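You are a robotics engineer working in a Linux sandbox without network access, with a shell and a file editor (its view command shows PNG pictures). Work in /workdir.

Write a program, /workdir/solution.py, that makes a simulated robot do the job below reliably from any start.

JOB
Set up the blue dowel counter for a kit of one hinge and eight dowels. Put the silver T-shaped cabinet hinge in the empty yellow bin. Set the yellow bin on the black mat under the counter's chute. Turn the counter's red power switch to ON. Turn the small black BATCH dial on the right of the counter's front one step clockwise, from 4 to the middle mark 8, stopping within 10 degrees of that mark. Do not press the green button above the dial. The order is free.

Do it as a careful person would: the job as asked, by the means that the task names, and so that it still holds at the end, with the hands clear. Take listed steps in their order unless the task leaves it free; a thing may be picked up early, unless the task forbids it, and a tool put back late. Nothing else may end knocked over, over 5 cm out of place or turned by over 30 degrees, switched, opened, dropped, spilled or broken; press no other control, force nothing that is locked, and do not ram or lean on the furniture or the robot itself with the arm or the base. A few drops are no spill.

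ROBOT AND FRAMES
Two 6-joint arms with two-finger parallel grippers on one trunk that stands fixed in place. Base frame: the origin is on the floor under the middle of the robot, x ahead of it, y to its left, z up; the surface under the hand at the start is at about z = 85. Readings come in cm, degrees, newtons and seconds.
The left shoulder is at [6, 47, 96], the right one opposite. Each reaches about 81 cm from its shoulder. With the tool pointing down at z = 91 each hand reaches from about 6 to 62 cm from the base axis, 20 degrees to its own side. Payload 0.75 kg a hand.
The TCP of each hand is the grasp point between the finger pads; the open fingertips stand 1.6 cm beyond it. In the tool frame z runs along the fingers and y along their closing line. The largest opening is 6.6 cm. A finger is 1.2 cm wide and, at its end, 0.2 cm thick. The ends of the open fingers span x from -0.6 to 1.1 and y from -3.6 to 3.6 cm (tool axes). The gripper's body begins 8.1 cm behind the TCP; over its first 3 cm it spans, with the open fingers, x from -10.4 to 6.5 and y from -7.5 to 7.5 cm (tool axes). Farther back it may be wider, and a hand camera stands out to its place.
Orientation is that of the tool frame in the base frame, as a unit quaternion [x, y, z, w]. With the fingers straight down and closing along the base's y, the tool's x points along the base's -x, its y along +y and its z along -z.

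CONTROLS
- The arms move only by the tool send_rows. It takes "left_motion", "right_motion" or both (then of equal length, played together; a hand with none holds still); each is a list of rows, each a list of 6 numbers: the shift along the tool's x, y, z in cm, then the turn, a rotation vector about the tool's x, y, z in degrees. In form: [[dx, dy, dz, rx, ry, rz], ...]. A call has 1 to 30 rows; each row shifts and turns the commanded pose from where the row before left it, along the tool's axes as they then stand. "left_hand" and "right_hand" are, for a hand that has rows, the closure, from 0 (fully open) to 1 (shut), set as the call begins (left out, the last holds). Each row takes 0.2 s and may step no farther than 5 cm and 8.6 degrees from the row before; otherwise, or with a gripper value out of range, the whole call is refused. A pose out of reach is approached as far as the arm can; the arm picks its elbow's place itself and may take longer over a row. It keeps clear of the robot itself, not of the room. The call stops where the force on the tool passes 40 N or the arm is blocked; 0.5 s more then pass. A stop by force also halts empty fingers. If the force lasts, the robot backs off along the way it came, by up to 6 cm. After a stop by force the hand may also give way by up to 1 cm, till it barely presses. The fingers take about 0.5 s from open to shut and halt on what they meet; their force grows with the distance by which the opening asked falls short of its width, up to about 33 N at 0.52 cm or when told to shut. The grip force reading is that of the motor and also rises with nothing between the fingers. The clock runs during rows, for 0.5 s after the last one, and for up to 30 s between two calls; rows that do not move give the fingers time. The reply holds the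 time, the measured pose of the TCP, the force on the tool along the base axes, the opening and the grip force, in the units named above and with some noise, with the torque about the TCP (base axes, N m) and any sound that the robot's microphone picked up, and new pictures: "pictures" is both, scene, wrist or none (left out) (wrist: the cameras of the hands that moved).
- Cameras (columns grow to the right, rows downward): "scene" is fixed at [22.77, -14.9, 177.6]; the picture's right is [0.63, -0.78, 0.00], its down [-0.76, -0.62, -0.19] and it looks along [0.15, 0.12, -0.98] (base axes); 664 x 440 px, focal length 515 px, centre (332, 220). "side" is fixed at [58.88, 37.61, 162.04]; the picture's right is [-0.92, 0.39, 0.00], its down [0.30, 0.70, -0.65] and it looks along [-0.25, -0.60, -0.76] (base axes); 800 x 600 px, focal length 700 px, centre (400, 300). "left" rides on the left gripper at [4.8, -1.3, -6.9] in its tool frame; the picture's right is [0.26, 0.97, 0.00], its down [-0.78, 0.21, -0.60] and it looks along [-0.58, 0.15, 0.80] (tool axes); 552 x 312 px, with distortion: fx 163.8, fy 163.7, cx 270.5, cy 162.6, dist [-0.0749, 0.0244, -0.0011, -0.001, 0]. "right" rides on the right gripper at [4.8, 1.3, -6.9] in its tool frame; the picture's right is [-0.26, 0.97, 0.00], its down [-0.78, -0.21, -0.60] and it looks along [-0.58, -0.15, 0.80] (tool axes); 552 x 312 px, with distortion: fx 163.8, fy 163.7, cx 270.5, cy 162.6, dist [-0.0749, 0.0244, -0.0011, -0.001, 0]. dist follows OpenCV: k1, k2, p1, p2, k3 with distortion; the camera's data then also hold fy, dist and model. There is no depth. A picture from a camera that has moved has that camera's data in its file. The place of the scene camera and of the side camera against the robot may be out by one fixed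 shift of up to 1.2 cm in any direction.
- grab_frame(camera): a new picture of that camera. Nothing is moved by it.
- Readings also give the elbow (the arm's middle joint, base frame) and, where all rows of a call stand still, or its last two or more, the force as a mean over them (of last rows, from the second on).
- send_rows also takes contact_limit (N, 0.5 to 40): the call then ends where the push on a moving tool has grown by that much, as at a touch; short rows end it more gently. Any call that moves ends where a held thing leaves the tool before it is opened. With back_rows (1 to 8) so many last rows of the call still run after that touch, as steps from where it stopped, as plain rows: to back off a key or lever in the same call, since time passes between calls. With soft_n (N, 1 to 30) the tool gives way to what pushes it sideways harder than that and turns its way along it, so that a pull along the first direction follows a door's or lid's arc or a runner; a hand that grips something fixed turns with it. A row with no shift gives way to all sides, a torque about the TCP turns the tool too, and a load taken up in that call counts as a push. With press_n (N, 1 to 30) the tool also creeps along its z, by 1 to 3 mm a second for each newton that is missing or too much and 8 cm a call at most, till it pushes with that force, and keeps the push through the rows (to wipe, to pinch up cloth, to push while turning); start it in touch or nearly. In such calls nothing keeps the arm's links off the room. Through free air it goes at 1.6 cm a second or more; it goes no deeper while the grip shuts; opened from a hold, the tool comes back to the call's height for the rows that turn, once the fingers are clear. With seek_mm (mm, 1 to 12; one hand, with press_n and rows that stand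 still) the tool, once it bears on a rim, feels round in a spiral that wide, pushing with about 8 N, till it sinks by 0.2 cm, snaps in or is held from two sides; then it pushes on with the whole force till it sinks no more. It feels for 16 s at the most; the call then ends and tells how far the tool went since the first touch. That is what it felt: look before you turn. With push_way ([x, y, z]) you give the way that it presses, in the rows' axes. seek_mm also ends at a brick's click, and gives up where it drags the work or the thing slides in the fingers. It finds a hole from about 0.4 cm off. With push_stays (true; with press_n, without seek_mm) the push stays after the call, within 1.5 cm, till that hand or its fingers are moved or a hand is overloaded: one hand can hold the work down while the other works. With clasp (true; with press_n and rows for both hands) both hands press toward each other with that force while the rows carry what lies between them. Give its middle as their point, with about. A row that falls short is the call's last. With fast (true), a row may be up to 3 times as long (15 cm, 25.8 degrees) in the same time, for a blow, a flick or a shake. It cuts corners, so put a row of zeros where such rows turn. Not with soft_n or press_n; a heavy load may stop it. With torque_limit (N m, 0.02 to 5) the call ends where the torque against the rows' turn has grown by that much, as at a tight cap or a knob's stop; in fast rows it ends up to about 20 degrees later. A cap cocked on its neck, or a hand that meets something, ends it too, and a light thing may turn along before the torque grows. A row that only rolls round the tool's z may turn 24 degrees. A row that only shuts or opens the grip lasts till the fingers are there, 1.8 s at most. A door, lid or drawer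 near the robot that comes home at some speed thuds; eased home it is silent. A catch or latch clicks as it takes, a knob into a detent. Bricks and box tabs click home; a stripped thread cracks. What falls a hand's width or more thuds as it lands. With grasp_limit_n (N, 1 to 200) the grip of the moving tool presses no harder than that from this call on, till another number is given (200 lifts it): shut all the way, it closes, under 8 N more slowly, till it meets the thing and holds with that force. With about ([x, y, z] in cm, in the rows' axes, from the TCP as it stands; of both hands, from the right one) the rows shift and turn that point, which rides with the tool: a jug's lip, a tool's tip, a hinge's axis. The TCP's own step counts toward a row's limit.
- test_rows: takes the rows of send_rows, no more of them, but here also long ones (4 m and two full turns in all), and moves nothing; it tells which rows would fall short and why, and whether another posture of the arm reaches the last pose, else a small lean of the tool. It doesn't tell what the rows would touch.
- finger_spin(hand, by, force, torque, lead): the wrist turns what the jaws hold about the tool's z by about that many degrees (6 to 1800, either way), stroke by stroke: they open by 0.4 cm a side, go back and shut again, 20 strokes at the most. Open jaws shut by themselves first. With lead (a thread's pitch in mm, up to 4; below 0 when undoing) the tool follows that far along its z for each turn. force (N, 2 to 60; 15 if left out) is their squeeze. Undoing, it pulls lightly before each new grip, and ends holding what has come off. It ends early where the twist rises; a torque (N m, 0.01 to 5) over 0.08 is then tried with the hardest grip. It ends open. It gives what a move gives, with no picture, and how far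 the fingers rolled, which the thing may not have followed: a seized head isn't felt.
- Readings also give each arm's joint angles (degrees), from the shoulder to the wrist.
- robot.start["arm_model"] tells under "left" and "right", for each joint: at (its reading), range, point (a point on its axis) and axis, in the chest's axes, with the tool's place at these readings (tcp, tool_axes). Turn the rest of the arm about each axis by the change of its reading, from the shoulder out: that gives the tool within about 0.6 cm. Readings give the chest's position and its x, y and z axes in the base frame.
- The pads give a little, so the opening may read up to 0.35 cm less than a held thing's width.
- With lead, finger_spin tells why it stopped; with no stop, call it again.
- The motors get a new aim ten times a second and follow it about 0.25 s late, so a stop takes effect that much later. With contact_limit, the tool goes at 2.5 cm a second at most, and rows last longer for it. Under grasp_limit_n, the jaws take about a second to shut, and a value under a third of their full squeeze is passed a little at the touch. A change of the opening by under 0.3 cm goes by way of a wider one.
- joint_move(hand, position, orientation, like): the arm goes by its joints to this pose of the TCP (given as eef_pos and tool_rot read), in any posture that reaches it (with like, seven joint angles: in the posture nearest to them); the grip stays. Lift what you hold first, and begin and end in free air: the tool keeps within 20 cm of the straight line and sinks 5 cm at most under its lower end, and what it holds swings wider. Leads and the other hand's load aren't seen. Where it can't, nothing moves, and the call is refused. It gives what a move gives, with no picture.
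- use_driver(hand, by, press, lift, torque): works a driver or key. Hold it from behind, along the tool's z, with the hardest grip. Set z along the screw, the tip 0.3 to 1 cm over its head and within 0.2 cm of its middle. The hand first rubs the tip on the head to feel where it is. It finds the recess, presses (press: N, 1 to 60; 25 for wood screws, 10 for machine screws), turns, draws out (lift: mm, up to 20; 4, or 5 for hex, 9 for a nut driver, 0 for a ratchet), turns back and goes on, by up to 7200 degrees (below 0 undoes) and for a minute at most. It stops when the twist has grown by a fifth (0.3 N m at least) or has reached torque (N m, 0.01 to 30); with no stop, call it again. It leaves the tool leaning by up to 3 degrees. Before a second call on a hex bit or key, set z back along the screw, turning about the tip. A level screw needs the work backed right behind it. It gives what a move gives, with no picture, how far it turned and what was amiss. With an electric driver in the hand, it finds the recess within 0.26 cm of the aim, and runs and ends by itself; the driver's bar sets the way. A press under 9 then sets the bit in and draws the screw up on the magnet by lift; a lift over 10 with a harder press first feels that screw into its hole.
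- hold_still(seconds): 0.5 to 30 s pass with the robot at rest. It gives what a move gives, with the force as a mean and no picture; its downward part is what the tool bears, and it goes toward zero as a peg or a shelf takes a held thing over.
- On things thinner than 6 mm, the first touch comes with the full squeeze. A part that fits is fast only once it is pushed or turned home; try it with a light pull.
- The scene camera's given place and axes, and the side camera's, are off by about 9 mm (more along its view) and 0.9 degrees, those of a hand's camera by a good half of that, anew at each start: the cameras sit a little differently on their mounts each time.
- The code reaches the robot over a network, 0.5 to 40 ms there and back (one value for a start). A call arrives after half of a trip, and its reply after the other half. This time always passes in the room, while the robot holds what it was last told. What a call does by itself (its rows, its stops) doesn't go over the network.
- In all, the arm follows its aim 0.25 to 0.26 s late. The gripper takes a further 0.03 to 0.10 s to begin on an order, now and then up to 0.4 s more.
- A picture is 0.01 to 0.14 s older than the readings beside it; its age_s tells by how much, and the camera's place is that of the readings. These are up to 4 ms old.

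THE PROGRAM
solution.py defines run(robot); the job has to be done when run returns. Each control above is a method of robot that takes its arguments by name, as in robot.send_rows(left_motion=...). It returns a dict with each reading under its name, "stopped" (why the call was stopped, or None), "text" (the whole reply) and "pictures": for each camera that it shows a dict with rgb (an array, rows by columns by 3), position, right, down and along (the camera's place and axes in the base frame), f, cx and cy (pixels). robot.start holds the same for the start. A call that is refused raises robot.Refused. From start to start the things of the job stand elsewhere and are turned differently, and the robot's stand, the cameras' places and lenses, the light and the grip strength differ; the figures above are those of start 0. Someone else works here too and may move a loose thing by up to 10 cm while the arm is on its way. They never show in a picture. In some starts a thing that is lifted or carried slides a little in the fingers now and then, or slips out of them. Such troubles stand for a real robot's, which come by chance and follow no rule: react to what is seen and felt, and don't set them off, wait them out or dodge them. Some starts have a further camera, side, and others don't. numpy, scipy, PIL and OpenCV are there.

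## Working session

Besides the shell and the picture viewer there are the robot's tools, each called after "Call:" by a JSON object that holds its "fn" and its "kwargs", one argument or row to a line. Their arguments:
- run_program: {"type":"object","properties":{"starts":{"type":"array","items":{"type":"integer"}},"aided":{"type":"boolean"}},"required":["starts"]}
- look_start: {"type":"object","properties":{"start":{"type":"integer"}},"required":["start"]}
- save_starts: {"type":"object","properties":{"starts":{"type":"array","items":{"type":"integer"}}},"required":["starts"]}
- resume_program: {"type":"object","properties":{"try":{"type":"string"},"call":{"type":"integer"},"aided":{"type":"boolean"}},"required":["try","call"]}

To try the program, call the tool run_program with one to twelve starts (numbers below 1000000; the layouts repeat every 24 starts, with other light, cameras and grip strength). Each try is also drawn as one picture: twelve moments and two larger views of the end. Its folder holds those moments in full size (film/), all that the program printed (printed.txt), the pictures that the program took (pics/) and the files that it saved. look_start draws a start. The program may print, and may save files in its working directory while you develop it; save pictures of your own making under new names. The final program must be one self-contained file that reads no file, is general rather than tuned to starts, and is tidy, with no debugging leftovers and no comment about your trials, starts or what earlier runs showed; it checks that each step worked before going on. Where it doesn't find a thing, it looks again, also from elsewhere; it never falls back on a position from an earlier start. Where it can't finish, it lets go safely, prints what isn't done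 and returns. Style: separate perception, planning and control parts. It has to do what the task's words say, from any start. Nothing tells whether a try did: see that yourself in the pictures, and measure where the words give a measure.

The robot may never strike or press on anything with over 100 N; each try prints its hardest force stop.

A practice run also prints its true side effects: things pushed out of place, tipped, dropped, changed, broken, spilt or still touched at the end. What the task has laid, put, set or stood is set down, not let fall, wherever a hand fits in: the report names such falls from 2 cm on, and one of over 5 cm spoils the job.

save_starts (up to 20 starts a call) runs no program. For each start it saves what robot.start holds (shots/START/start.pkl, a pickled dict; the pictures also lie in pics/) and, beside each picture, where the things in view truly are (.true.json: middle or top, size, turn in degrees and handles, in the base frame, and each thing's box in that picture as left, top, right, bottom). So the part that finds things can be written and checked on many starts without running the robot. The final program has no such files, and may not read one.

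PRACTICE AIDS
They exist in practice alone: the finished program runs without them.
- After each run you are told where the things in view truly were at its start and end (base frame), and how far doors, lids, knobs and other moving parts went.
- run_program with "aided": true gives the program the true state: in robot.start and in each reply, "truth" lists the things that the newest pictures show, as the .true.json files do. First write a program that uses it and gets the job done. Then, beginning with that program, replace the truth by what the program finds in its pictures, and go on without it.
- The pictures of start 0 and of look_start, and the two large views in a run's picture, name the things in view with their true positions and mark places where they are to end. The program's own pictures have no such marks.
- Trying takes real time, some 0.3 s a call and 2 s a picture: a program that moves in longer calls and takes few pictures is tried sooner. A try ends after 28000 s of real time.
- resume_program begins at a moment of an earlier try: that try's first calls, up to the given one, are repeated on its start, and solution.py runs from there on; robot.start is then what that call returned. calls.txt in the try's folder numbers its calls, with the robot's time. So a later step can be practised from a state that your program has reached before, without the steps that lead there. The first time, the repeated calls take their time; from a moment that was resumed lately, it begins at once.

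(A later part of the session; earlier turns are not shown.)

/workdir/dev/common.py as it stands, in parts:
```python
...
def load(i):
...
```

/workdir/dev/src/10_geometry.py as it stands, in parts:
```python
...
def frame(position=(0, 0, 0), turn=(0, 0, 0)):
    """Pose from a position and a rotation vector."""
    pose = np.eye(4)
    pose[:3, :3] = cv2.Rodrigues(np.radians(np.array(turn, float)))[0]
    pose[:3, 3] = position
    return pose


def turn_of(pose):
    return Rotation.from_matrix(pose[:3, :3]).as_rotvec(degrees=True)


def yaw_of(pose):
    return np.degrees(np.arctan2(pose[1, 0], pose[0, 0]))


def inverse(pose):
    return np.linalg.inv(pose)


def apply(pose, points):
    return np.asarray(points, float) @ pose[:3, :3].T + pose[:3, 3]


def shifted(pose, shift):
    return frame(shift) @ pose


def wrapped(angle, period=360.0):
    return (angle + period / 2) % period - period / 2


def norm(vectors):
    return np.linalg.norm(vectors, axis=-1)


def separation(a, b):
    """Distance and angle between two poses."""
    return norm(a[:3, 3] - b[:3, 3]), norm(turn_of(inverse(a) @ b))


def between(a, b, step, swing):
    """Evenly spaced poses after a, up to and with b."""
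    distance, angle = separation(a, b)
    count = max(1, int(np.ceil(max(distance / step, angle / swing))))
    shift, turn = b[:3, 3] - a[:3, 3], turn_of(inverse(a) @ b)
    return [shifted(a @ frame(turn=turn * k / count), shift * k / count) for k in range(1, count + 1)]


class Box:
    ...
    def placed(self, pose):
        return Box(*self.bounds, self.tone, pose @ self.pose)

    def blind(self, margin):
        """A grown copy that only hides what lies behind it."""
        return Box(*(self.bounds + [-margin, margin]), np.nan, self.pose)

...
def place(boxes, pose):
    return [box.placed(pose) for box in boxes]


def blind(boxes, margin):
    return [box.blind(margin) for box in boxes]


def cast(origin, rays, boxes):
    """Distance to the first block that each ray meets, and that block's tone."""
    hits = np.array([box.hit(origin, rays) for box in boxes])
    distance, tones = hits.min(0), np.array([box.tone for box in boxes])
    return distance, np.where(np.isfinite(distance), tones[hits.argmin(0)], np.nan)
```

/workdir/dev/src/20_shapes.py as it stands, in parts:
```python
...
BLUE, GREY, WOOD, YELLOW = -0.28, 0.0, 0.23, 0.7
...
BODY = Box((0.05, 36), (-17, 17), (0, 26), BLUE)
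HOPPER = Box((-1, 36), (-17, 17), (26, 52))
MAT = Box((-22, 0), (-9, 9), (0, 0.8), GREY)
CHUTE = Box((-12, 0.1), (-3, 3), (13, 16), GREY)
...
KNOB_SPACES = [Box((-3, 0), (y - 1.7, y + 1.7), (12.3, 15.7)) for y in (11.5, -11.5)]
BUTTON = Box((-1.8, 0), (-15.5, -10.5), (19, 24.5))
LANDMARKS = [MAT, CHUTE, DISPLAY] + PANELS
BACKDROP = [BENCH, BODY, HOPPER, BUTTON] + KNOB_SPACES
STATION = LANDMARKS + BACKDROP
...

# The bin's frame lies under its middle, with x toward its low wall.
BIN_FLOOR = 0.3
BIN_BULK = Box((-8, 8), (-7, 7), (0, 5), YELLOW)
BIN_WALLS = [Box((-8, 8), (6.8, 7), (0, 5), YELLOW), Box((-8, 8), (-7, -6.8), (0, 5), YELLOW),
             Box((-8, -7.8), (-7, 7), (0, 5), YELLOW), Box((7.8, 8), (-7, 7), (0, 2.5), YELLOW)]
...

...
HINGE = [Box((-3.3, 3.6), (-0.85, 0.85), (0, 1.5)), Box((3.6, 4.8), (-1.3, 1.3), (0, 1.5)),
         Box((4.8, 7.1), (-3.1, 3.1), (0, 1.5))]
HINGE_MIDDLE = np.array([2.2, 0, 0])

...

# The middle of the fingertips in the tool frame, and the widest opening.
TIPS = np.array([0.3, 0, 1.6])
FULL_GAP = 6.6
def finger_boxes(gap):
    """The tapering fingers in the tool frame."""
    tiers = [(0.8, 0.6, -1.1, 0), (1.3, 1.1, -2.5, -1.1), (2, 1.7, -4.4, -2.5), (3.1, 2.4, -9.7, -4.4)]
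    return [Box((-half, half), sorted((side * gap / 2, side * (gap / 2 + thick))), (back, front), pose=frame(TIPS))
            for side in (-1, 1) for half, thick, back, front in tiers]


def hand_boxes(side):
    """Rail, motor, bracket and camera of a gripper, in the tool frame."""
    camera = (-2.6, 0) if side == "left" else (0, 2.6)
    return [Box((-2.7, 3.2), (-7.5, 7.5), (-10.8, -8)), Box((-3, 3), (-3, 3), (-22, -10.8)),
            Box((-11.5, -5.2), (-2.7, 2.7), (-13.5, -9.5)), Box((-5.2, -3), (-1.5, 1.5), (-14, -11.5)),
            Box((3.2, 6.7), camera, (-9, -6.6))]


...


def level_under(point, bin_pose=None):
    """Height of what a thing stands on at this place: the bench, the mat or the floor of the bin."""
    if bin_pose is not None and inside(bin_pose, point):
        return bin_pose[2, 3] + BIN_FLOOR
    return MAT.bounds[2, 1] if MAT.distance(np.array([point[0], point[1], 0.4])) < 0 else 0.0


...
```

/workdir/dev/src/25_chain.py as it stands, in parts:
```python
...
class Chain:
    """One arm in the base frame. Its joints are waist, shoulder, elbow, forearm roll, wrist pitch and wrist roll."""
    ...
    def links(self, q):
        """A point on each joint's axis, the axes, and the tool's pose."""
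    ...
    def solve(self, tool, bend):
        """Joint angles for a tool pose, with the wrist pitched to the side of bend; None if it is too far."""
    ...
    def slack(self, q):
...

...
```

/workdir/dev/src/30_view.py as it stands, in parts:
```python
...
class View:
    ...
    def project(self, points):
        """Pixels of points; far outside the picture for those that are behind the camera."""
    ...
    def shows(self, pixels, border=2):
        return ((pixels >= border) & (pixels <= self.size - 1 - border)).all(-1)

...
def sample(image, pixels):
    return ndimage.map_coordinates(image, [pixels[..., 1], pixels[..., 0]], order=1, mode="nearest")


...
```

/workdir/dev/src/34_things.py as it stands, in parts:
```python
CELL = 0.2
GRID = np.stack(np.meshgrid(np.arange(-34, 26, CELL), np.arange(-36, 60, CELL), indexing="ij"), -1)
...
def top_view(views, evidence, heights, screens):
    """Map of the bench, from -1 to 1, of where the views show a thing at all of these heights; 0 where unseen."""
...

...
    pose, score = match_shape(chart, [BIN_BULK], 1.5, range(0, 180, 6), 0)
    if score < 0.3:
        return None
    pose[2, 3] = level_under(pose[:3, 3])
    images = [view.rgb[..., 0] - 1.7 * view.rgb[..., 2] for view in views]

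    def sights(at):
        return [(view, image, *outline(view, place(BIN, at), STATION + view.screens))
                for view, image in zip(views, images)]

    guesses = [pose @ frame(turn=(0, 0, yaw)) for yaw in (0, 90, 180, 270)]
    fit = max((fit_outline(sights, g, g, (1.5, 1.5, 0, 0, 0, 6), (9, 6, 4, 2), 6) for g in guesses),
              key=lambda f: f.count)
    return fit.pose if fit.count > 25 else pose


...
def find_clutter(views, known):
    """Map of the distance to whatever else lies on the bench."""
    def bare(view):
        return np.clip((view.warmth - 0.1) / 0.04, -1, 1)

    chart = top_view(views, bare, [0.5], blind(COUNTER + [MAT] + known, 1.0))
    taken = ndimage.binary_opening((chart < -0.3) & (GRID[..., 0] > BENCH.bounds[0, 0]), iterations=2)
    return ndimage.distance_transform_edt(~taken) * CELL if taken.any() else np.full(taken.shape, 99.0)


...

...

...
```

View /workdir/dev/m1.png

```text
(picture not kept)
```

```bash
cd /workdir/dev && python3 - <<'E'
p='src/20_shapes.py'; s=open(p).read()
s=s.replace("(0, 3.3), YELLOW)]","(0, 2.5), YELLOW)]")
s=s.replace("BIN = BIN_WALLS + [Box((-8, 8), (-7, 7), (0, BIN_FLOOR), YELLOW)]","BIN_LABEL = Box((8, 8.05), (-5, 5), (-0.1, 2.3))\nBIN = BIN_WALLS + [BIN_LABEL, Box((-8, 8), (-7, 7), (0, BIN_FLOOR), YELLOW)]")
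a=s.index("# A knob's frame"); b=s.index("# The middle of the fingertips")
s=s[:a]+'''# A knob's angle is that of its pointer, clockwise from straight up; rest is its first mark.
Knob = namedtuple("Knob", "name y rest wanted tolerance")
SWITCH = Knob("the power switch", 11.5, -45.0, 45.0, 7.0)
DIAL = Knob("the batch dial", -11.5, -60.0, 0.0, 4.5)
KNOB_HEIGHT, KNOB_DEPTH = 14.0, 2.75

'''+s[b:]
s=s.replace("STATION = LANDMARKS + BACKDROP\n","STATION = LANDMARKS + BACKDROP\nCOUNTER = [BODY, HOPPER, CHUTE, BUTTON] + KNOB_SPACES\n")
s=s.replace('''def level_under(''','''def limb_box(start, end, radius):
    """A block around an arm's link."""
    length = norm(end - start)
    turn = Rotation.align_vectors([(end - start) / length], [(0, 0, 1)])[0].as_rotvec(degrees=True)
    return Box((-radius, radius), (-radius, radius), (-radius, length + radius), pose=frame(start, turn))


def level_under(''')
open(p,'w').write(s)
p='src/34_things.py'; s=open(p).read()
s=s.replace('''def find_bin(views, lift=None):
    """The bin's pose, or None. It is taken to stand on the bench or the mat unless lift gives its height."""
    chart = top_view(views, yellowness, np.array([1.0, 4.3]) + (lift or 0), STATION)''','''def find_bin(views):
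    """The pose of the bin where it stands on the bench or the mat, or None."""
    chart = top_view(views, yellowness, [1.0, 3.5], STATION)''').replace(" if lift is None else lift","")
s=s.replace("blind([BODY, HOPPER, CHUTE, MAT] + KNOB_SPACES + known, 1.0)","blind(COUNTER + [MAT] + known, 1.0)")
s+='''def read_knob(view, knob):
    """The angle of the white pointer on a knob's front, or None if it doesn't stand out."""
    angles = np.arange(-100, 100.1, 0.5)

    def line(offset, first, last):
        return np.linspace((-KNOB_DEPTH, offset, first), (-KNOB_DEPTH, offset, last), 8)

    lines = np.array([line(0, 0.8, 1.4), line(-0.29, 0.7, 1.4), line(0.29, 0.7, 1.4), line(0, -1.3, 0.4)])
    points = np.array([apply(frame((0, knob.y, KNOB_HEIGHT), (angle, 0, 0)), lines) for angle in angles])
    pointer, left, right, blade = sample(view.rgb[..., 1], view.project(points)).mean(-1).T
    ridge = ndimage.gaussian_filter1d(pointer - (left + right) / 2, 4)
    best = (ridge - np.abs(left - right) / 2).argmax()
    best = np.where(np.abs(angles - angles[best]) <= 5, ridge, -np.inf).argmax()
    plain = pointer[best] > 1.25 * max(left[best], right[best], blade[best]) + 5
    return angles[best] if plain and view.shows(view.project(points[best])).all() else None


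'''
open(p,'w').write(s)
p='src/25_chain.py'; s=open(p).read()
s=s.replace('''"""Degrees left before a joint limit, a straight elbow or a straight wrist."""
        return min((q - self.low).min(), (self.high - q).min(), q[2] - self.crook - 18, abs(q[4]) - 8)''','''"""Degrees left before a joint limit, a straight elbow, or a straight or folded wrist."""
        return min((q - self.low).min() - 3, (self.high - q).min() - 3,
                   q[2] - self.crook - 15, abs(q[4]) - 6, 105 - abs(q[4]))''')
open(p,'w').write(s)
E
cat > src/36_calibration.py <<'E'
class Calibration:
    """Kalman filter for where an arm's tool truly is at given joint readings.

    Its state is the base's shift and yaw, an offset for each joint, and a small rest that only holds nearby.
    """

    DOUBT = np.array([1.5, 1.5, 0.4, 0.7] + [1.5, 0.8, 1.0, 2.5, 3.0, 3.5] + [0.2] * 3 + [0.5] * 3)

    def __init__(self, chain, base):
        self.chain, self.base = chain, base
        self.state = np.zeros(16)
        self.covariance = np.diag(self.DOUBT ** 2)
        self.sightings = []

    def parts(self, state):
        base = frame(state[:3], (0, 0, state[3])) @ self.base
        return base, state[4:10], frame(state[10:13], state[13:])

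    def tool(self, q, nudge=0):
        base, offsets, rest = self.parts(self.state + nudge)
        return base @ self.chain.tool(q + offsets) @ rest

    def skeleton(self, q):
        """Shoulder, elbow and wrist."""
        base, offsets, _ = self.parts(self.state)
        return apply(base, self.chain.links(q + offsets)[0][1:4])

    def joints(self, tool, bend):
        base, offsets, rest = self.parts(self.state)
        q = self.chain.solve(inverse(base) @ tool @ inverse(rest), bend)
        return None if q is None else q - offsets

    def learn(self, q, mount, camera, covariance):
        """Take in a measured pose of the hand camera, unless it is implausible."""
        def miss(pose):
            change = inverse(self.tool(q) @ mount) @ pose
            return np.r_[change[:3, 3], turn_of(change)]

        distance, angle = separation(self.sightings[-1], camera) if self.sightings else (0, 0)
        kept = np.r_[np.ones(10), np.full(6, np.exp(-distance / 20 - angle / 60))]
        self.state = self.state * kept
        self.covariance = self.covariance * np.outer(kept, kept) + np.diag((1 - kept ** 2) * self.DOUBT ** 2)
        slopes = np.column_stack([100 * miss(self.tool(q, nudge) @ mount) for nudge in 0.01 * np.eye(16)])
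        weight = np.linalg.inv(slopes @ self.covariance @ slopes.T + covariance)
        surprise = miss(camera)
        if surprise @ weight @ surprise > 45:
            return False
        gain = self.covariance @ slopes.T @ weight
        self.state = self.state + gain @ surprise
        self.covariance = self.covariance - gain @ slopes @ self.covariance
        self.sightings.append(camera)
        return True


E
cat > src/40_planning.py <<'E'
# ------------------------------------------------------------------ planning

DOWN = frame(turn=(0, 180, 0))
PARKED = np.array([-20.0, -30.0, 100.0, 0.0, 95.0, 0.0])
BIN_PLACE = frame((-11.2, 0, MAT.bounds[2, 1]))
GROUND = [Box((-200, 200), (-200, 200), (-50, 0)), MAT]
# The arms stay high over the machines to either side of the work place.
NEIGHBOURS = [Box((-24, 60), (56, 150), (0, 12)), Box((-24, 60), (-150, -44), (0, 18))]

Grasp = namedtuple("Grasp", "cost tool hold")
Transfer = namedtuple("Transfer", "cost arm grasp route")


class Room:
    """What the hand and its load have to keep clear of."""

    def __init__(self, loose=(), clutter=None):
        self.boxes = COUNTER + NEIGHBOURS + list(loose)
        self.clutter = clutter

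    def clearance(self, points, extra=()):
        low, high = points.min(0), points.max(0)
        nearest = 8.0
        for box in self.boxes + list(extra):
            if box.distance((low + high) / 2) - norm(high - low) / 2 < nearest:
                nearest = min(nearest, box.distance(points).min())
        if self.clutter is not None and low[2] < 8:
            cells = ((points[:, :2] - GRID[0, 0]) / CELL).T
            beside = ndimage.map_coordinates(self.clutter, cells, order=0, mode="constant", cval=99)
            nearest = min(nearest, np.hypot(beside, np.maximum(points[:, 2] - 4, 0)).min() + 0.4)
        return nearest


def crowding(clearance, least, ample):
    return np.inf if clearance < least else 6 * max(0, 1 - clearance / ample) ** 2


class Arm:
    """An arm as the planner knows it."""

    def __init__(self, side, chain, base):
        self.side, self.chain = side, chain
        self.calibration = Calibration(chain, base)
        self.skin = np.vstack([box.skin(1.5) for box in hand_boxes(side)])
        self.fingers = np.vstack([box.skin(1.5) for box in finger_boxes(0.02)])

    def finger_points(self, tool, gap):
        return apply(tool, self.fingers + np.sign(self.fingers) * [0, gap / 2, 0])

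    def body_clearance(self, q, tool, room, extra=()):
        _, elbow, wrist = self.calibration.skeleton(q)
        forearm = np.linspace(wrist, elbow, 12)
        return min(room.clearance(apply(tool, self.skin), GROUND + list(extra)),
                   min(box.distance(forearm).min() for box in (BODY, HOPPER, CHUTE)) - 4.5)

    def strain(self, q):
        slack = -1 if q is None else self.chain.slack(q)
        return np.inf if slack < 0 else (max(0, 22 - slack) / 10) ** 2

    def pose_cost(self, tool, gap, room, bend=1, extra=()):
        """How awkward or tight a tool pose is; infinite if it can't be had."""
        q = self.calibration.joints(tool, bend)
        cost = self.strain(q)
        if cost < np.inf:
            cost += crowding(self.body_clearance(q, tool, room, extra), 0.8, 3.5)
        if cost < np.inf:
            cost += crowding(room.clearance(self.finger_points(tool, gap), extra), 0.3, 1.3)
        return cost

    def track(self, tools, bend):
        """Joint angles along a row of tool poses, or None if the arm can't follow it."""
        path = []
        for tool in tools:
            q = self.calibration.joints(tool, bend)
            if q is None or self.chain.slack(q) < -3 or (path and np.abs(q - path[-1]).max() > 60):
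                return None
            path.append(q)
        return path

    def sweep(self, start, end, step, swing):
        """Joint angles on the straight way after start, so close that the tool moves no more than this."""
        rough = [self.chain.tool(q) for q in np.linspace(start, end, 9)]
        count = 8 * max(max(np.divide(separation(a, b), (step, swing))) for a, b in zip(rough, rough[1:]))
        count = max(count, np.abs(end - start).max() / (1.5 * swing))
        return list(np.linspace(start, end, int(count) + 2)[1:])


def backed_off(tool, distance):
    return tool @ frame((0, 0, -distance))


def through(poses, step, swing):
    return [pose for a, b in zip(poses, poses[1:]) for pose in between(a, b, step, swing)]


def plan_travel(arm, start, end, room):
    """Postures to pass on a roomy way between two postures, with an empty hand."""
    def drawn_back(q):
        tool = arm.calibration.tool(q)
        home = arm.calibration.skeleton(q)[0] - tool[:3, 3]
        back = arm.calibration.joints(shifted(tool, 5 * home / norm(home) + (-6, 0, 6)), q[4])
        return back if arm.strain(back) < np.inf and np.abs(back - q).max() < 60 else q

    def tucked(q):
        return np.r_[q[0], PARKED[1:3], q[3:]]

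    def leg_cost(a, b):
        cost = 1.0
        for q in arm.sweep(a, b, 4, 12):
            tool = arm.calibration.tool(q)
            free = min(arm.body_clearance(q, tool, room), room.clearance(arm.finger_points(tool, FULL_GAP), GROUND))
            cost += 1 + max(0, 6 - free) ** 3
        return cost

    stops = [start, drawn_back(start), tucked(start), tucked(end), drawn_back(end), end]
    ways = [(0.0, [])]
    for stop in stops[1:]:
        ways.append(min(((cost + leg_cost(last, stop), way + [stop]) for (cost, way), last in zip(ways, stops)),
                        key=lambda option: option[0]))
    return ways[-1][1]


def plan_viewpoints(arm, target, room):
    """Postures from which the hand camera sees a point: the best first, each well apart from the others."""
    options = []
    for azimuth, tilt, distance, roll in itertools.product(range(-80, 81, 20), (20, 35, 50), (22, 30), (0, -60, 60)):
        tool = backed_off(frame(target, (0, 0, azimuth)) @ frame(turn=(0, 180 - tilt, 0)), distance)
        tool = tool @ frame(turn=(0, 0, roll))
        q = arm.calibration.joints(tool, 1)
        if arm.strain(q) > 1 or cast(tool[:3, 3], tool[None, :3, 2], COUNTER)[0][0] < distance - 1:
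            continue
        if min(arm.body_clearance(q, tool, room), room.clearance(arm.finger_points(tool, FULL_GAP))) > 6.5:
            options.append((arm.strain(q) + (azimuth / 50) ** 2 + distance / 8 + abs(tilt - 40) / 30 + abs(roll) / 200,
                            tool, q))
    chosen = []
    for _, tool, q in sorted(options, key=lambda option: option[0]):
        if all(separation(tool, other)[1] > 50 for other, _ in chosen):
            chosen.append((tool, q))
    return [q for _, q in chosen]


def pinch(point, flip, pitch, roll=0):
    """Tool pose with the fingertips at a point and the jaws across x; pitch leans it along x, roll sideways."""
    return frame(point, (roll, 0, 0)) @ frame(turn=(0, pitch, 0)) @ frame(turn=(0, 0, flip)) @ DOWN @ frame(-TIPS)


class HingeCargo:
    """The hinge is held across its arm, near its centre of weight."""

    name = "hinge"
    shape = HINGE
    skin = np.vstack([box.skin(1.0) for box in HINGE])
    open_gap, release_gap, held_gaps = 4.4, 3.2, (0.9, 2.6)
    stand_off = 4.5

    @staticmethod
    def grasps(pose):
        for along, flip, pitch, roll in itertools.product((1.6, 0.2, -1.2), (0, 180), range(-60, 61, 10),
                                                          range(-24, 25, 8)):
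            height = 0.3 + 0.4 * abs(np.sin(np.radians(pitch))) + 1.2 * abs(np.sin(np.radians(roll)))
            cost = (pitch / 45) ** 2 + (roll / 14) ** 2 + ((along - 1.8) / 1.5) ** 2
            yield Grasp(cost, pose @ pinch((along, 0, height), flip, pitch, roll),
                        pinch((along, 0, height), flip, pitch))

    @staticmethod
    def goals(bin_pose):
        return [(0, bin_pose @ frame((x, 0, BIN_FLOOR), (0, 0, yaw)) @ frame(-HINGE_MIDDLE))
                for yaw in range(0, 360, 20) for x in (-0.3,)]

    @staticmethod
    def halts(pose, goal):
        """Open places to lay the hinge down for a new grip."""
        spots = [np.array([-17, y, 0]) for y in (-4, 0, 4, 15, 19, 23)]
        return [(norm(spot - goal[:3, 3]) / 8, frame(spot + (0, 0, level_under(spot)), (0, 0, yaw))
                 @ frame(-HINGE_MIDDLE)) for spot in spots for yaw in (-30, 0, 30, 150, 180, 210)
                if norm(spot - apply(pose, HINGE_MIDDLE)) > 3]

    @staticmethod
    def routes(start, goal):
        """Up, out from under the chute, over the bin's wall and down."""
        top = goal[2, 3] + 6.5
        for front in (np.inf, -17, -20):
            out, over = shifted(start, (0, 0, 0)), shifted(goal, (0, 0, 0))
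            out[:3, 3] = min(start[0, 3], front), start[1, 3], (top if front == np.inf else start[2, 3] + 3.5)
            over[:3, 3] = goal[0, 3], goal[1, 3], top
            for share in (0.3, 0.6):
                midway = out @ frame(turn=share * turn_of(inverse(out) @ over))
                midway[:3, 3] += share * (over - out)[:3, 3]
                midway[[0, 2], 3] = min(midway[0, 3], front), top
                yield [start, shifted(start, (0, 0, 1.5)), out, midway, over, goal]


class BinCargo:
    """The bin is held in the middle of a long wall."""

    name = "bin"
    shape = BIN_WALLS
    skin = np.vstack([box.skin(2.0) for box in BIN_WALLS])
    open_gap, release_gap, held_gaps = 3.4, 2.4, (-1, 0.7)
    stand_off = 7.0

    @staticmethod
    def grasps(pose):
        for wall, along, flip, pitch in itertools.product((-6.9, 6.9), (0, -1.5, 1.5), (0, 180), range(-56, 57, 8)):
            hold = pinch((along, wall, 2.0), flip, pitch)
            yield Grasp((pitch / 50) ** 2 + (along / 1.2) ** 2, pose @ hold, hold)

    @staticmethod
    def goals(_):
        return [(cost, BIN_PLACE @ frame(turn=(0, 0, yaw + half)))
                for cost, yaw in ((0, 0), (1.5, -8), (1.5, 8), (4, 90)) for half in (0, 180)]

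    @staticmethod
    def halts(pose, goal):
        """Places beside the mat to set the bin down for a new grip."""
        return [(abs(y) / 6 + abs(yaw) / 30, frame((x, y, 0), (0, 0, yaw + half)))
                for x in (-12, -15) for y in np.sign(pose[1, 3] - goal[1, 3]) * np.array([19.5, 23, 27])
                for yaw in (-25, 0, 25) for half in (0, 180)
                if norm(pose[:2, 3] - (x, y)) > 3 or abs(wrapped(yaw_of(pose) - yaw, 180)) > 20]

    @staticmethod
    def routes(start, goal):
        """Just over the bench and the mat, away from the counter while it turns."""
        top = MAT.bounds[2, 1] + 2.6
        up, over = (shifted(pose, (0, 0, top - pose[2, 3])) for pose in (start, goal))
        yield [start, up, over, goal]
        for front, share in itertools.product((-13.5, -16, -19), (0, 0.4)):
            out = shifted(up, (front - up[0, 3], share * (over[1, 3] - up[1, 3]), 0))
            yield [start, up, out, shifted(over, (min(0, front - over[0, 3]), 0, 0)), over, goal]


def route_cost(arm, cargo, hold, route, room):
    poses = through(route, 2.0, 8)
    path = arm.track([pose @ hold for pose in [route[0]] + poses], 1)
    if path is None:
        return np.inf
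    least = min(0.5, room.clearance(apply(route[0], cargo.skin)) - 0.2)
    costs = []
    for pose in poses:
        costs.append(crowding(room.clearance(apply(pose, cargo.skin)), least, 1.8)
                     + arm.pose_cost(pose @ hold, cargo.held_gaps[1], room))
        if costs[-1] == np.inf:
            return np.inf
    return 0.5 * max(costs) + np.mean(costs) + 0.03 * len(poses)


def plan_carry(arm, cargo, grasp, goals, room, limit=np.inf):
    """The best goal and way there for a thing held by this grasp, as (cost, route); no route if over the limit."""
    start = grasp.tool @ inverse(grasp.hold)
    ends = []
    for cost, goal in goals:
        cost += separation(start, goal)[1] / 120 + arm.pose_cost(goal @ grasp.hold, cargo.release_gap, room)
        if cost < limit and room.clearance(apply(goal, cargo.skin)) > 0.5:
            cost += 0.3 * arm.pose_cost(backed_off(goal @ grasp.hold, cargo.stand_off), cargo.release_gap, room)
            ends.append((cost, goal))
    best = None
    for cost, goal in sorted(ends, key=lambda end: end[0])[:3]:
        for route in cargo.routes(start, goal):
            if cost + 0.5 < limit:
                total = cost + route_cost(arm, cargo, grasp.hold, route, room)
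                if total < limit:
                    limit, best = total, route
    return limit, best


def plan_transfer(arms, cargo, pose, goals, room, beside=()):
    """The best arm, grasp and route that take a thing to one of the goals, or None."""
    near = place(cargo.shape, pose) + list(beside)
    picks = []
    for arm, grasp in itertools.product(arms, cargo.grasps(pose)):
        cost = grasp.cost + arm.pose_cost(grasp.tool, cargo.open_gap, room, extra=near)
        if cost < np.inf:
            cost += 0.5 * arm.pose_cost(backed_off(grasp.tool, cargo.stand_off), cargo.open_gap, room)
        if cost < np.inf:
            picks.append((cost, arm, grasp))
    best, tried = Transfer(np.inf, None, None, None), 0
    for cost, arm, grasp in sorted(picks, key=lambda pick: pick[0]):
        tried += best.arm is not None
        if cost + 1 > best.cost or tried > 60:
            break
        rest, route = plan_carry(arm, cargo, grasp, goals, room, best.cost - cost)
        if route:
            best = Transfer(cost + rest, arm, grasp, route)
    return best if best.arm else None


def knob_grip(knob, lean, angle, distance=0):
    """Tool pose that takes a knob's blade at this angle, or that far before it. The lean keeps it off the chute."""
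    middle = (1.0 - KNOB_DEPTH, knob.y, KNOB_HEIGHT)
    return backed_off(frame(middle, lean) @ frame(turn=(angle, 0, 0)) @ frame(turn=(0, 90, 0)), 1.1 + distance)


def plan_turn(arms, knob, room):
    """The arm, wrist bend and lean with which a knob can be turned through its marks, or None."""
    options = []
    angles = np.linspace(knob.rest, knob.wanted + 5, 7)
    for arm, bend, down, inward in itertools.product(arms, (-1, 1), (0, 6, 12), (0, 4, 8)):
        lean = (0, down, -inward * np.sign(knob.y))
        tools = [knob_grip(knob, lean, angle) for angle in angles]
        way = [knob_grip(knob, lean, angles[0], 10)] + tools + [knob_grip(knob, lean, angles[-1], 10)]
        if arm.track(way, bend):
            cost = max(arm.pose_cost(tool, 3, room, bend) for tool in way) + (norm(np.array(lean)) / 9) ** 2
            options.append((cost, arm, bend, lean))
    best = min(options, key=lambda option: option[0], default=(np.inf,))
    return best[1:] if best[0] < np.inf else None


E
cat > t6.py <<'E'
from t4 import *
def setup(i):
    s,T=load(i); m=T['dowel counter mat']['top']; C=frame([m[0]+11,m[1],85]); B=inverse(C)
    arms=[Arm(h,Chain(s['arm_model'][h],s['chest position']),B) for h in('left','right')]
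    tb=T['counting bin']; th=T['cup hinge']
    b=B@frame(tb['centre'][:2]+[85],(0,0,tb['yaw']-90)); h=B@frame(th['centre'][:2]+[85.8],(0,0,th['yaw']+180))
    return arms,b,h
def desc(p,cargo,room):
    if p is None: return 'NONE'
    t=p.grasp.tool; q=p.arm.calibration.joints(t,1); e=p.route[-1]@p.grasp.hold; qe=p.arm.calibration.joints(e,1)
    cl=min(p.arm.body_clearance(p.arm.calibration.joints(x@p.grasp.hold,1),x@p.grasp.hold,room) for x in through(p.route,1,4))
    return f"{p.arm.side[0]} c{p.cost:.1f} g{p.grasp.cost:.1f} tilt{np.degrees(np.arccos(-t[2,2])):.0f} roll{np.degrees(np.arcsin(t[2,1])):.0f} clr {p.arm.body_clearance(q,t,room):.1f}/{cl:.1f}/{p.arm.body_clearance(qe,e,room):.1f} sl {p.arm.chain.slack(q):.0f}/{p.arm.chain.slack(qe):.0f} rot{separation(t,e)[1]:.0f} yaw{wrapped(yaw_of(p.route[-1]),180):.0f}"
if __name__=='__main__':
  for i in range(int(sys.argv[1]),24,2):
    arms,b,h=setup(i); t0=time.time()
    r1=Room(place(BIN_WALLS,b)); p1=plan_transfer(arms,HingeCargo,h,HingeCargo.goals(b),r1); t1=time.time()
    r2=Room(); p2=plan_transfer(arms,BinCargo,b,BinCargo.goals(b),r2); t2=time.time()
    k=[plan_turn(arms,k,Room([BIN_BULK.placed(BIN_PLACE)])) for k in(SWITCH,DIAL)]
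    print(i,'H',desc(p1,HingeCargo,r1),f'{t1-t0:.0f}s | B',desc(p2,BinCargo,r2),f'{t2-t1:.0f}s',[x and (x[0].side[0],x[1],int(x[2][1]),int(x[2][2])) for x in k],flush=True)
E
export OMP_NUM_THREADS=1 OPENBLAS_NUM_THREADS=1; (python3 t6.py 0 > o0.txt 2>&1 &  python3 t6.py 1 > o1.txt 2>&1; wait); sort -n o0.txt o1.txt
```

```text
0 H l c8.1 g1.9 tilt31 roll-8 clr 2.0/1.8/2.8 sl 10/36 rot39 yaw-10 1s | B r c3.4 g0.6 tilt40 roll-0 clr 2.9/3.1/3.3 sl 13/27 rot10 yaw0 1s [None, None]
1 H NONE 1s | B l c3.2 g2.0 tilt32 roll0 clr 5.2/3.3/3.4 sl 15/28 rot12 yaw0 1s [None, None]
2 H r c7.2 g3.2 tilt31 roll-24 clr 2.0/2.0/4.2 sl 43/21 rot90 yaw27 1s | B r c8.1 g1.8 tilt24 roll0 clr 4.6/1.2/1.2 sl 25/43 rot127 yaw0 1s [None, None]
3 H NONE 0s | B l c7.7 g1.8 tilt24 roll0 clr 3.1/1.2/1.2 sl 30/26 rot89 yaw0 1s [None, None]
4 H l c2.4 g0.8 tilt31 roll8 clr 3.9/2.8/2.8 sl 15/30 rot8 yaw6 1s | B l c1.8 g0.6 tilt40 roll0 clr 2.9/3.1/3.3 sl 22/31 rot6 yaw0 1s [None, None]
5 H l c4.6 g3.0 tilt24 roll-24 clr 2.8/2.8/4.3 sl 35/26 rot32 yaw81 3s | B l c7.3 g2.2 tilt40 roll0 clr 4.2/1.9/1.9 sl 36/29 rot59 yaw0 2s [None, None]
6 H r c6.6 g2.3 tilt41 roll8 clr 1.7/2.3/2.6 sl 26/18 rot63 yaw60 3s | B r c6.8 g2.2 tilt40 roll0 clr 4.2/1.9/1.9 sl 20/28 rot60 yaw0 1s [None, None]
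7 H l c4.3 g1.9 tilt31 roll8 clr 3.9/3.0/3.0 sl 14/35 rot68 yaw34 5s | B r c2.4 g0.6 tilt40 roll0 clr 2.9/3.1/3.3 sl 19/27 rot34 yaw0 1s [None, None]
8 H l c3.4 g1.8 tilt34 roll-16 clr 3.5/3.0/3.0 sl 34/35 rot91 yaw-79 2s | B l c7.2 g2.2 tilt40 roll0 clr 4.2/1.9/1.9 sl 25/32 rot79 yaw0 2s [None, None]
9 H l c5.2 g1.9 tilt31 roll8 clr 2.2/1.6/2.8 sl 18/36 rot19 yaw-1 1s | B l c2.0 g0.6 tilt40 roll-0 clr 2.9/3.1/3.3 sl 28/28 rot1 yaw0 0s [None, None]
10 H l c9.7 g1.9 tilt31 roll-8 clr 1.3/0.8/2.8 sl 14/34 rot50 yaw10 2s | B l c7.4 g1.8 tilt24 roll0 clr 5.3/1.2/1.2 sl 40/28 rot70 yaw0 1s [None, None]
11 H l c2.9 g1.4 tilt19 roll16 clr 3.1/3.1/4.9 sl 40/26 rot52 yaw0 2s | B l c5.6 g0.4 tilt32 roll0 clr 5.2/1.3/1.3 sl 17/19 rot20 yaw0 1s [None, None]
12 H l c2.3 g0.4 tilt13 roll8 clr 2.7/2.6/4.8 sl 29/37 rot16 yaw6 4s | B l c4.9 g0.4 tilt32 roll-0 clr 5.2/1.8/1.9 sl 21/27 rot86 yaw0 1s [None, None]
13 H NONE 1s | B l c2.4 g0.6 tilt40 roll-0 clr 2.9/3.1/3.3 sl 32/28 rot14 yaw0 1s [None, None]
14 H l c5.7 g1.6 tilt30 roll0 clr 2.7/2.3/2.6 sl 13/32 rot32 yaw-15 1s | B r c6.9 g2.2 tilt40 roll0 clr 4.2/1.9/1.9 sl 23/39 rot65 yaw0 1s [None, None]
15 H l c3.5 g0.2 tilt20 roll0 clr 4.3/3.3/3.6 sl 21/38 rot61 yaw26 3s | B l c7.2 g1.8 tilt24 roll0 clr 6.9/1.2/1.2 sl 32/26 rot34 yaw0 1s [None, None]
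16 H l c4.7 g1.8 tilt34 roll16 clr 2.4/1.9/3.0 sl 18/36 rot24 yaw38 1s | B l c2.4 g0.6 tilt40 roll-0 clr 2.9/3.1/3.3 sl 46/31 rot38 yaw0 1s [None, None]
17 H l c4.4 g1.9 tilt31 roll8 clr 2.3/2.3/2.8 sl 32/47 rot30 yaw88 2s | B l c3.0 g0.6 tilt40 roll0 clr 2.9/3.1/3.3 sl 25/37 rot88 yaw0 1s [None, None]
18 H NONE 1s | B l c7.9 g2.2 tilt40 roll0 clr 2.9/2.4/2.6 sl 40/19 rot22 yaw-90 1s [None, None]
19 H r c11.2 g1.5 tilt25 roll16 clr 1.0/1.4/1.7 sl 38/29 rot21 yaw20 2s | B r c3.6 g0.6 tilt40 roll-0 clr 2.3/2.2/3.3 sl 19/16 rot20 yaw0 1s [None, None]
20 H r c13.8 g2.1 tilt43 roll16 clr 1.8/1.6/1.6 sl 21/8 rot17 yaw22 1s | B r c2.5 g0.6 tilt40 roll0 clr 2.9/3.1/3.3 sl 15/30 rot2 yaw0 1s [None, None]
21 H l c4.4 g1.9 tilt31 roll-8 clr 2.7/2.6/2.8 sl 21/31 rot53 yaw11 2s | B l c6.3 g1.8 tilt24 roll0 clr 7.2/2.0/2.0 sl 21/26 rot111 yaw0 1s [None, None]
22 H l c9.9 g4.5 tilt38 roll24 clr 2.0/2.0/2.7 sl 15/20 rot36 yaw-37 1s | B l c7.0 g1.8 tilt24 roll0 clr 6.9/1.2/1.2 sl 26/26 rot17 yaw0 1s [None, None]
23 H NONE 1s | B l c8.2 g1.8 tilt24 roll0 clr 3.3/1.2/1.2 sl 35/28 rot65 yaw0 2s [None, None]
```

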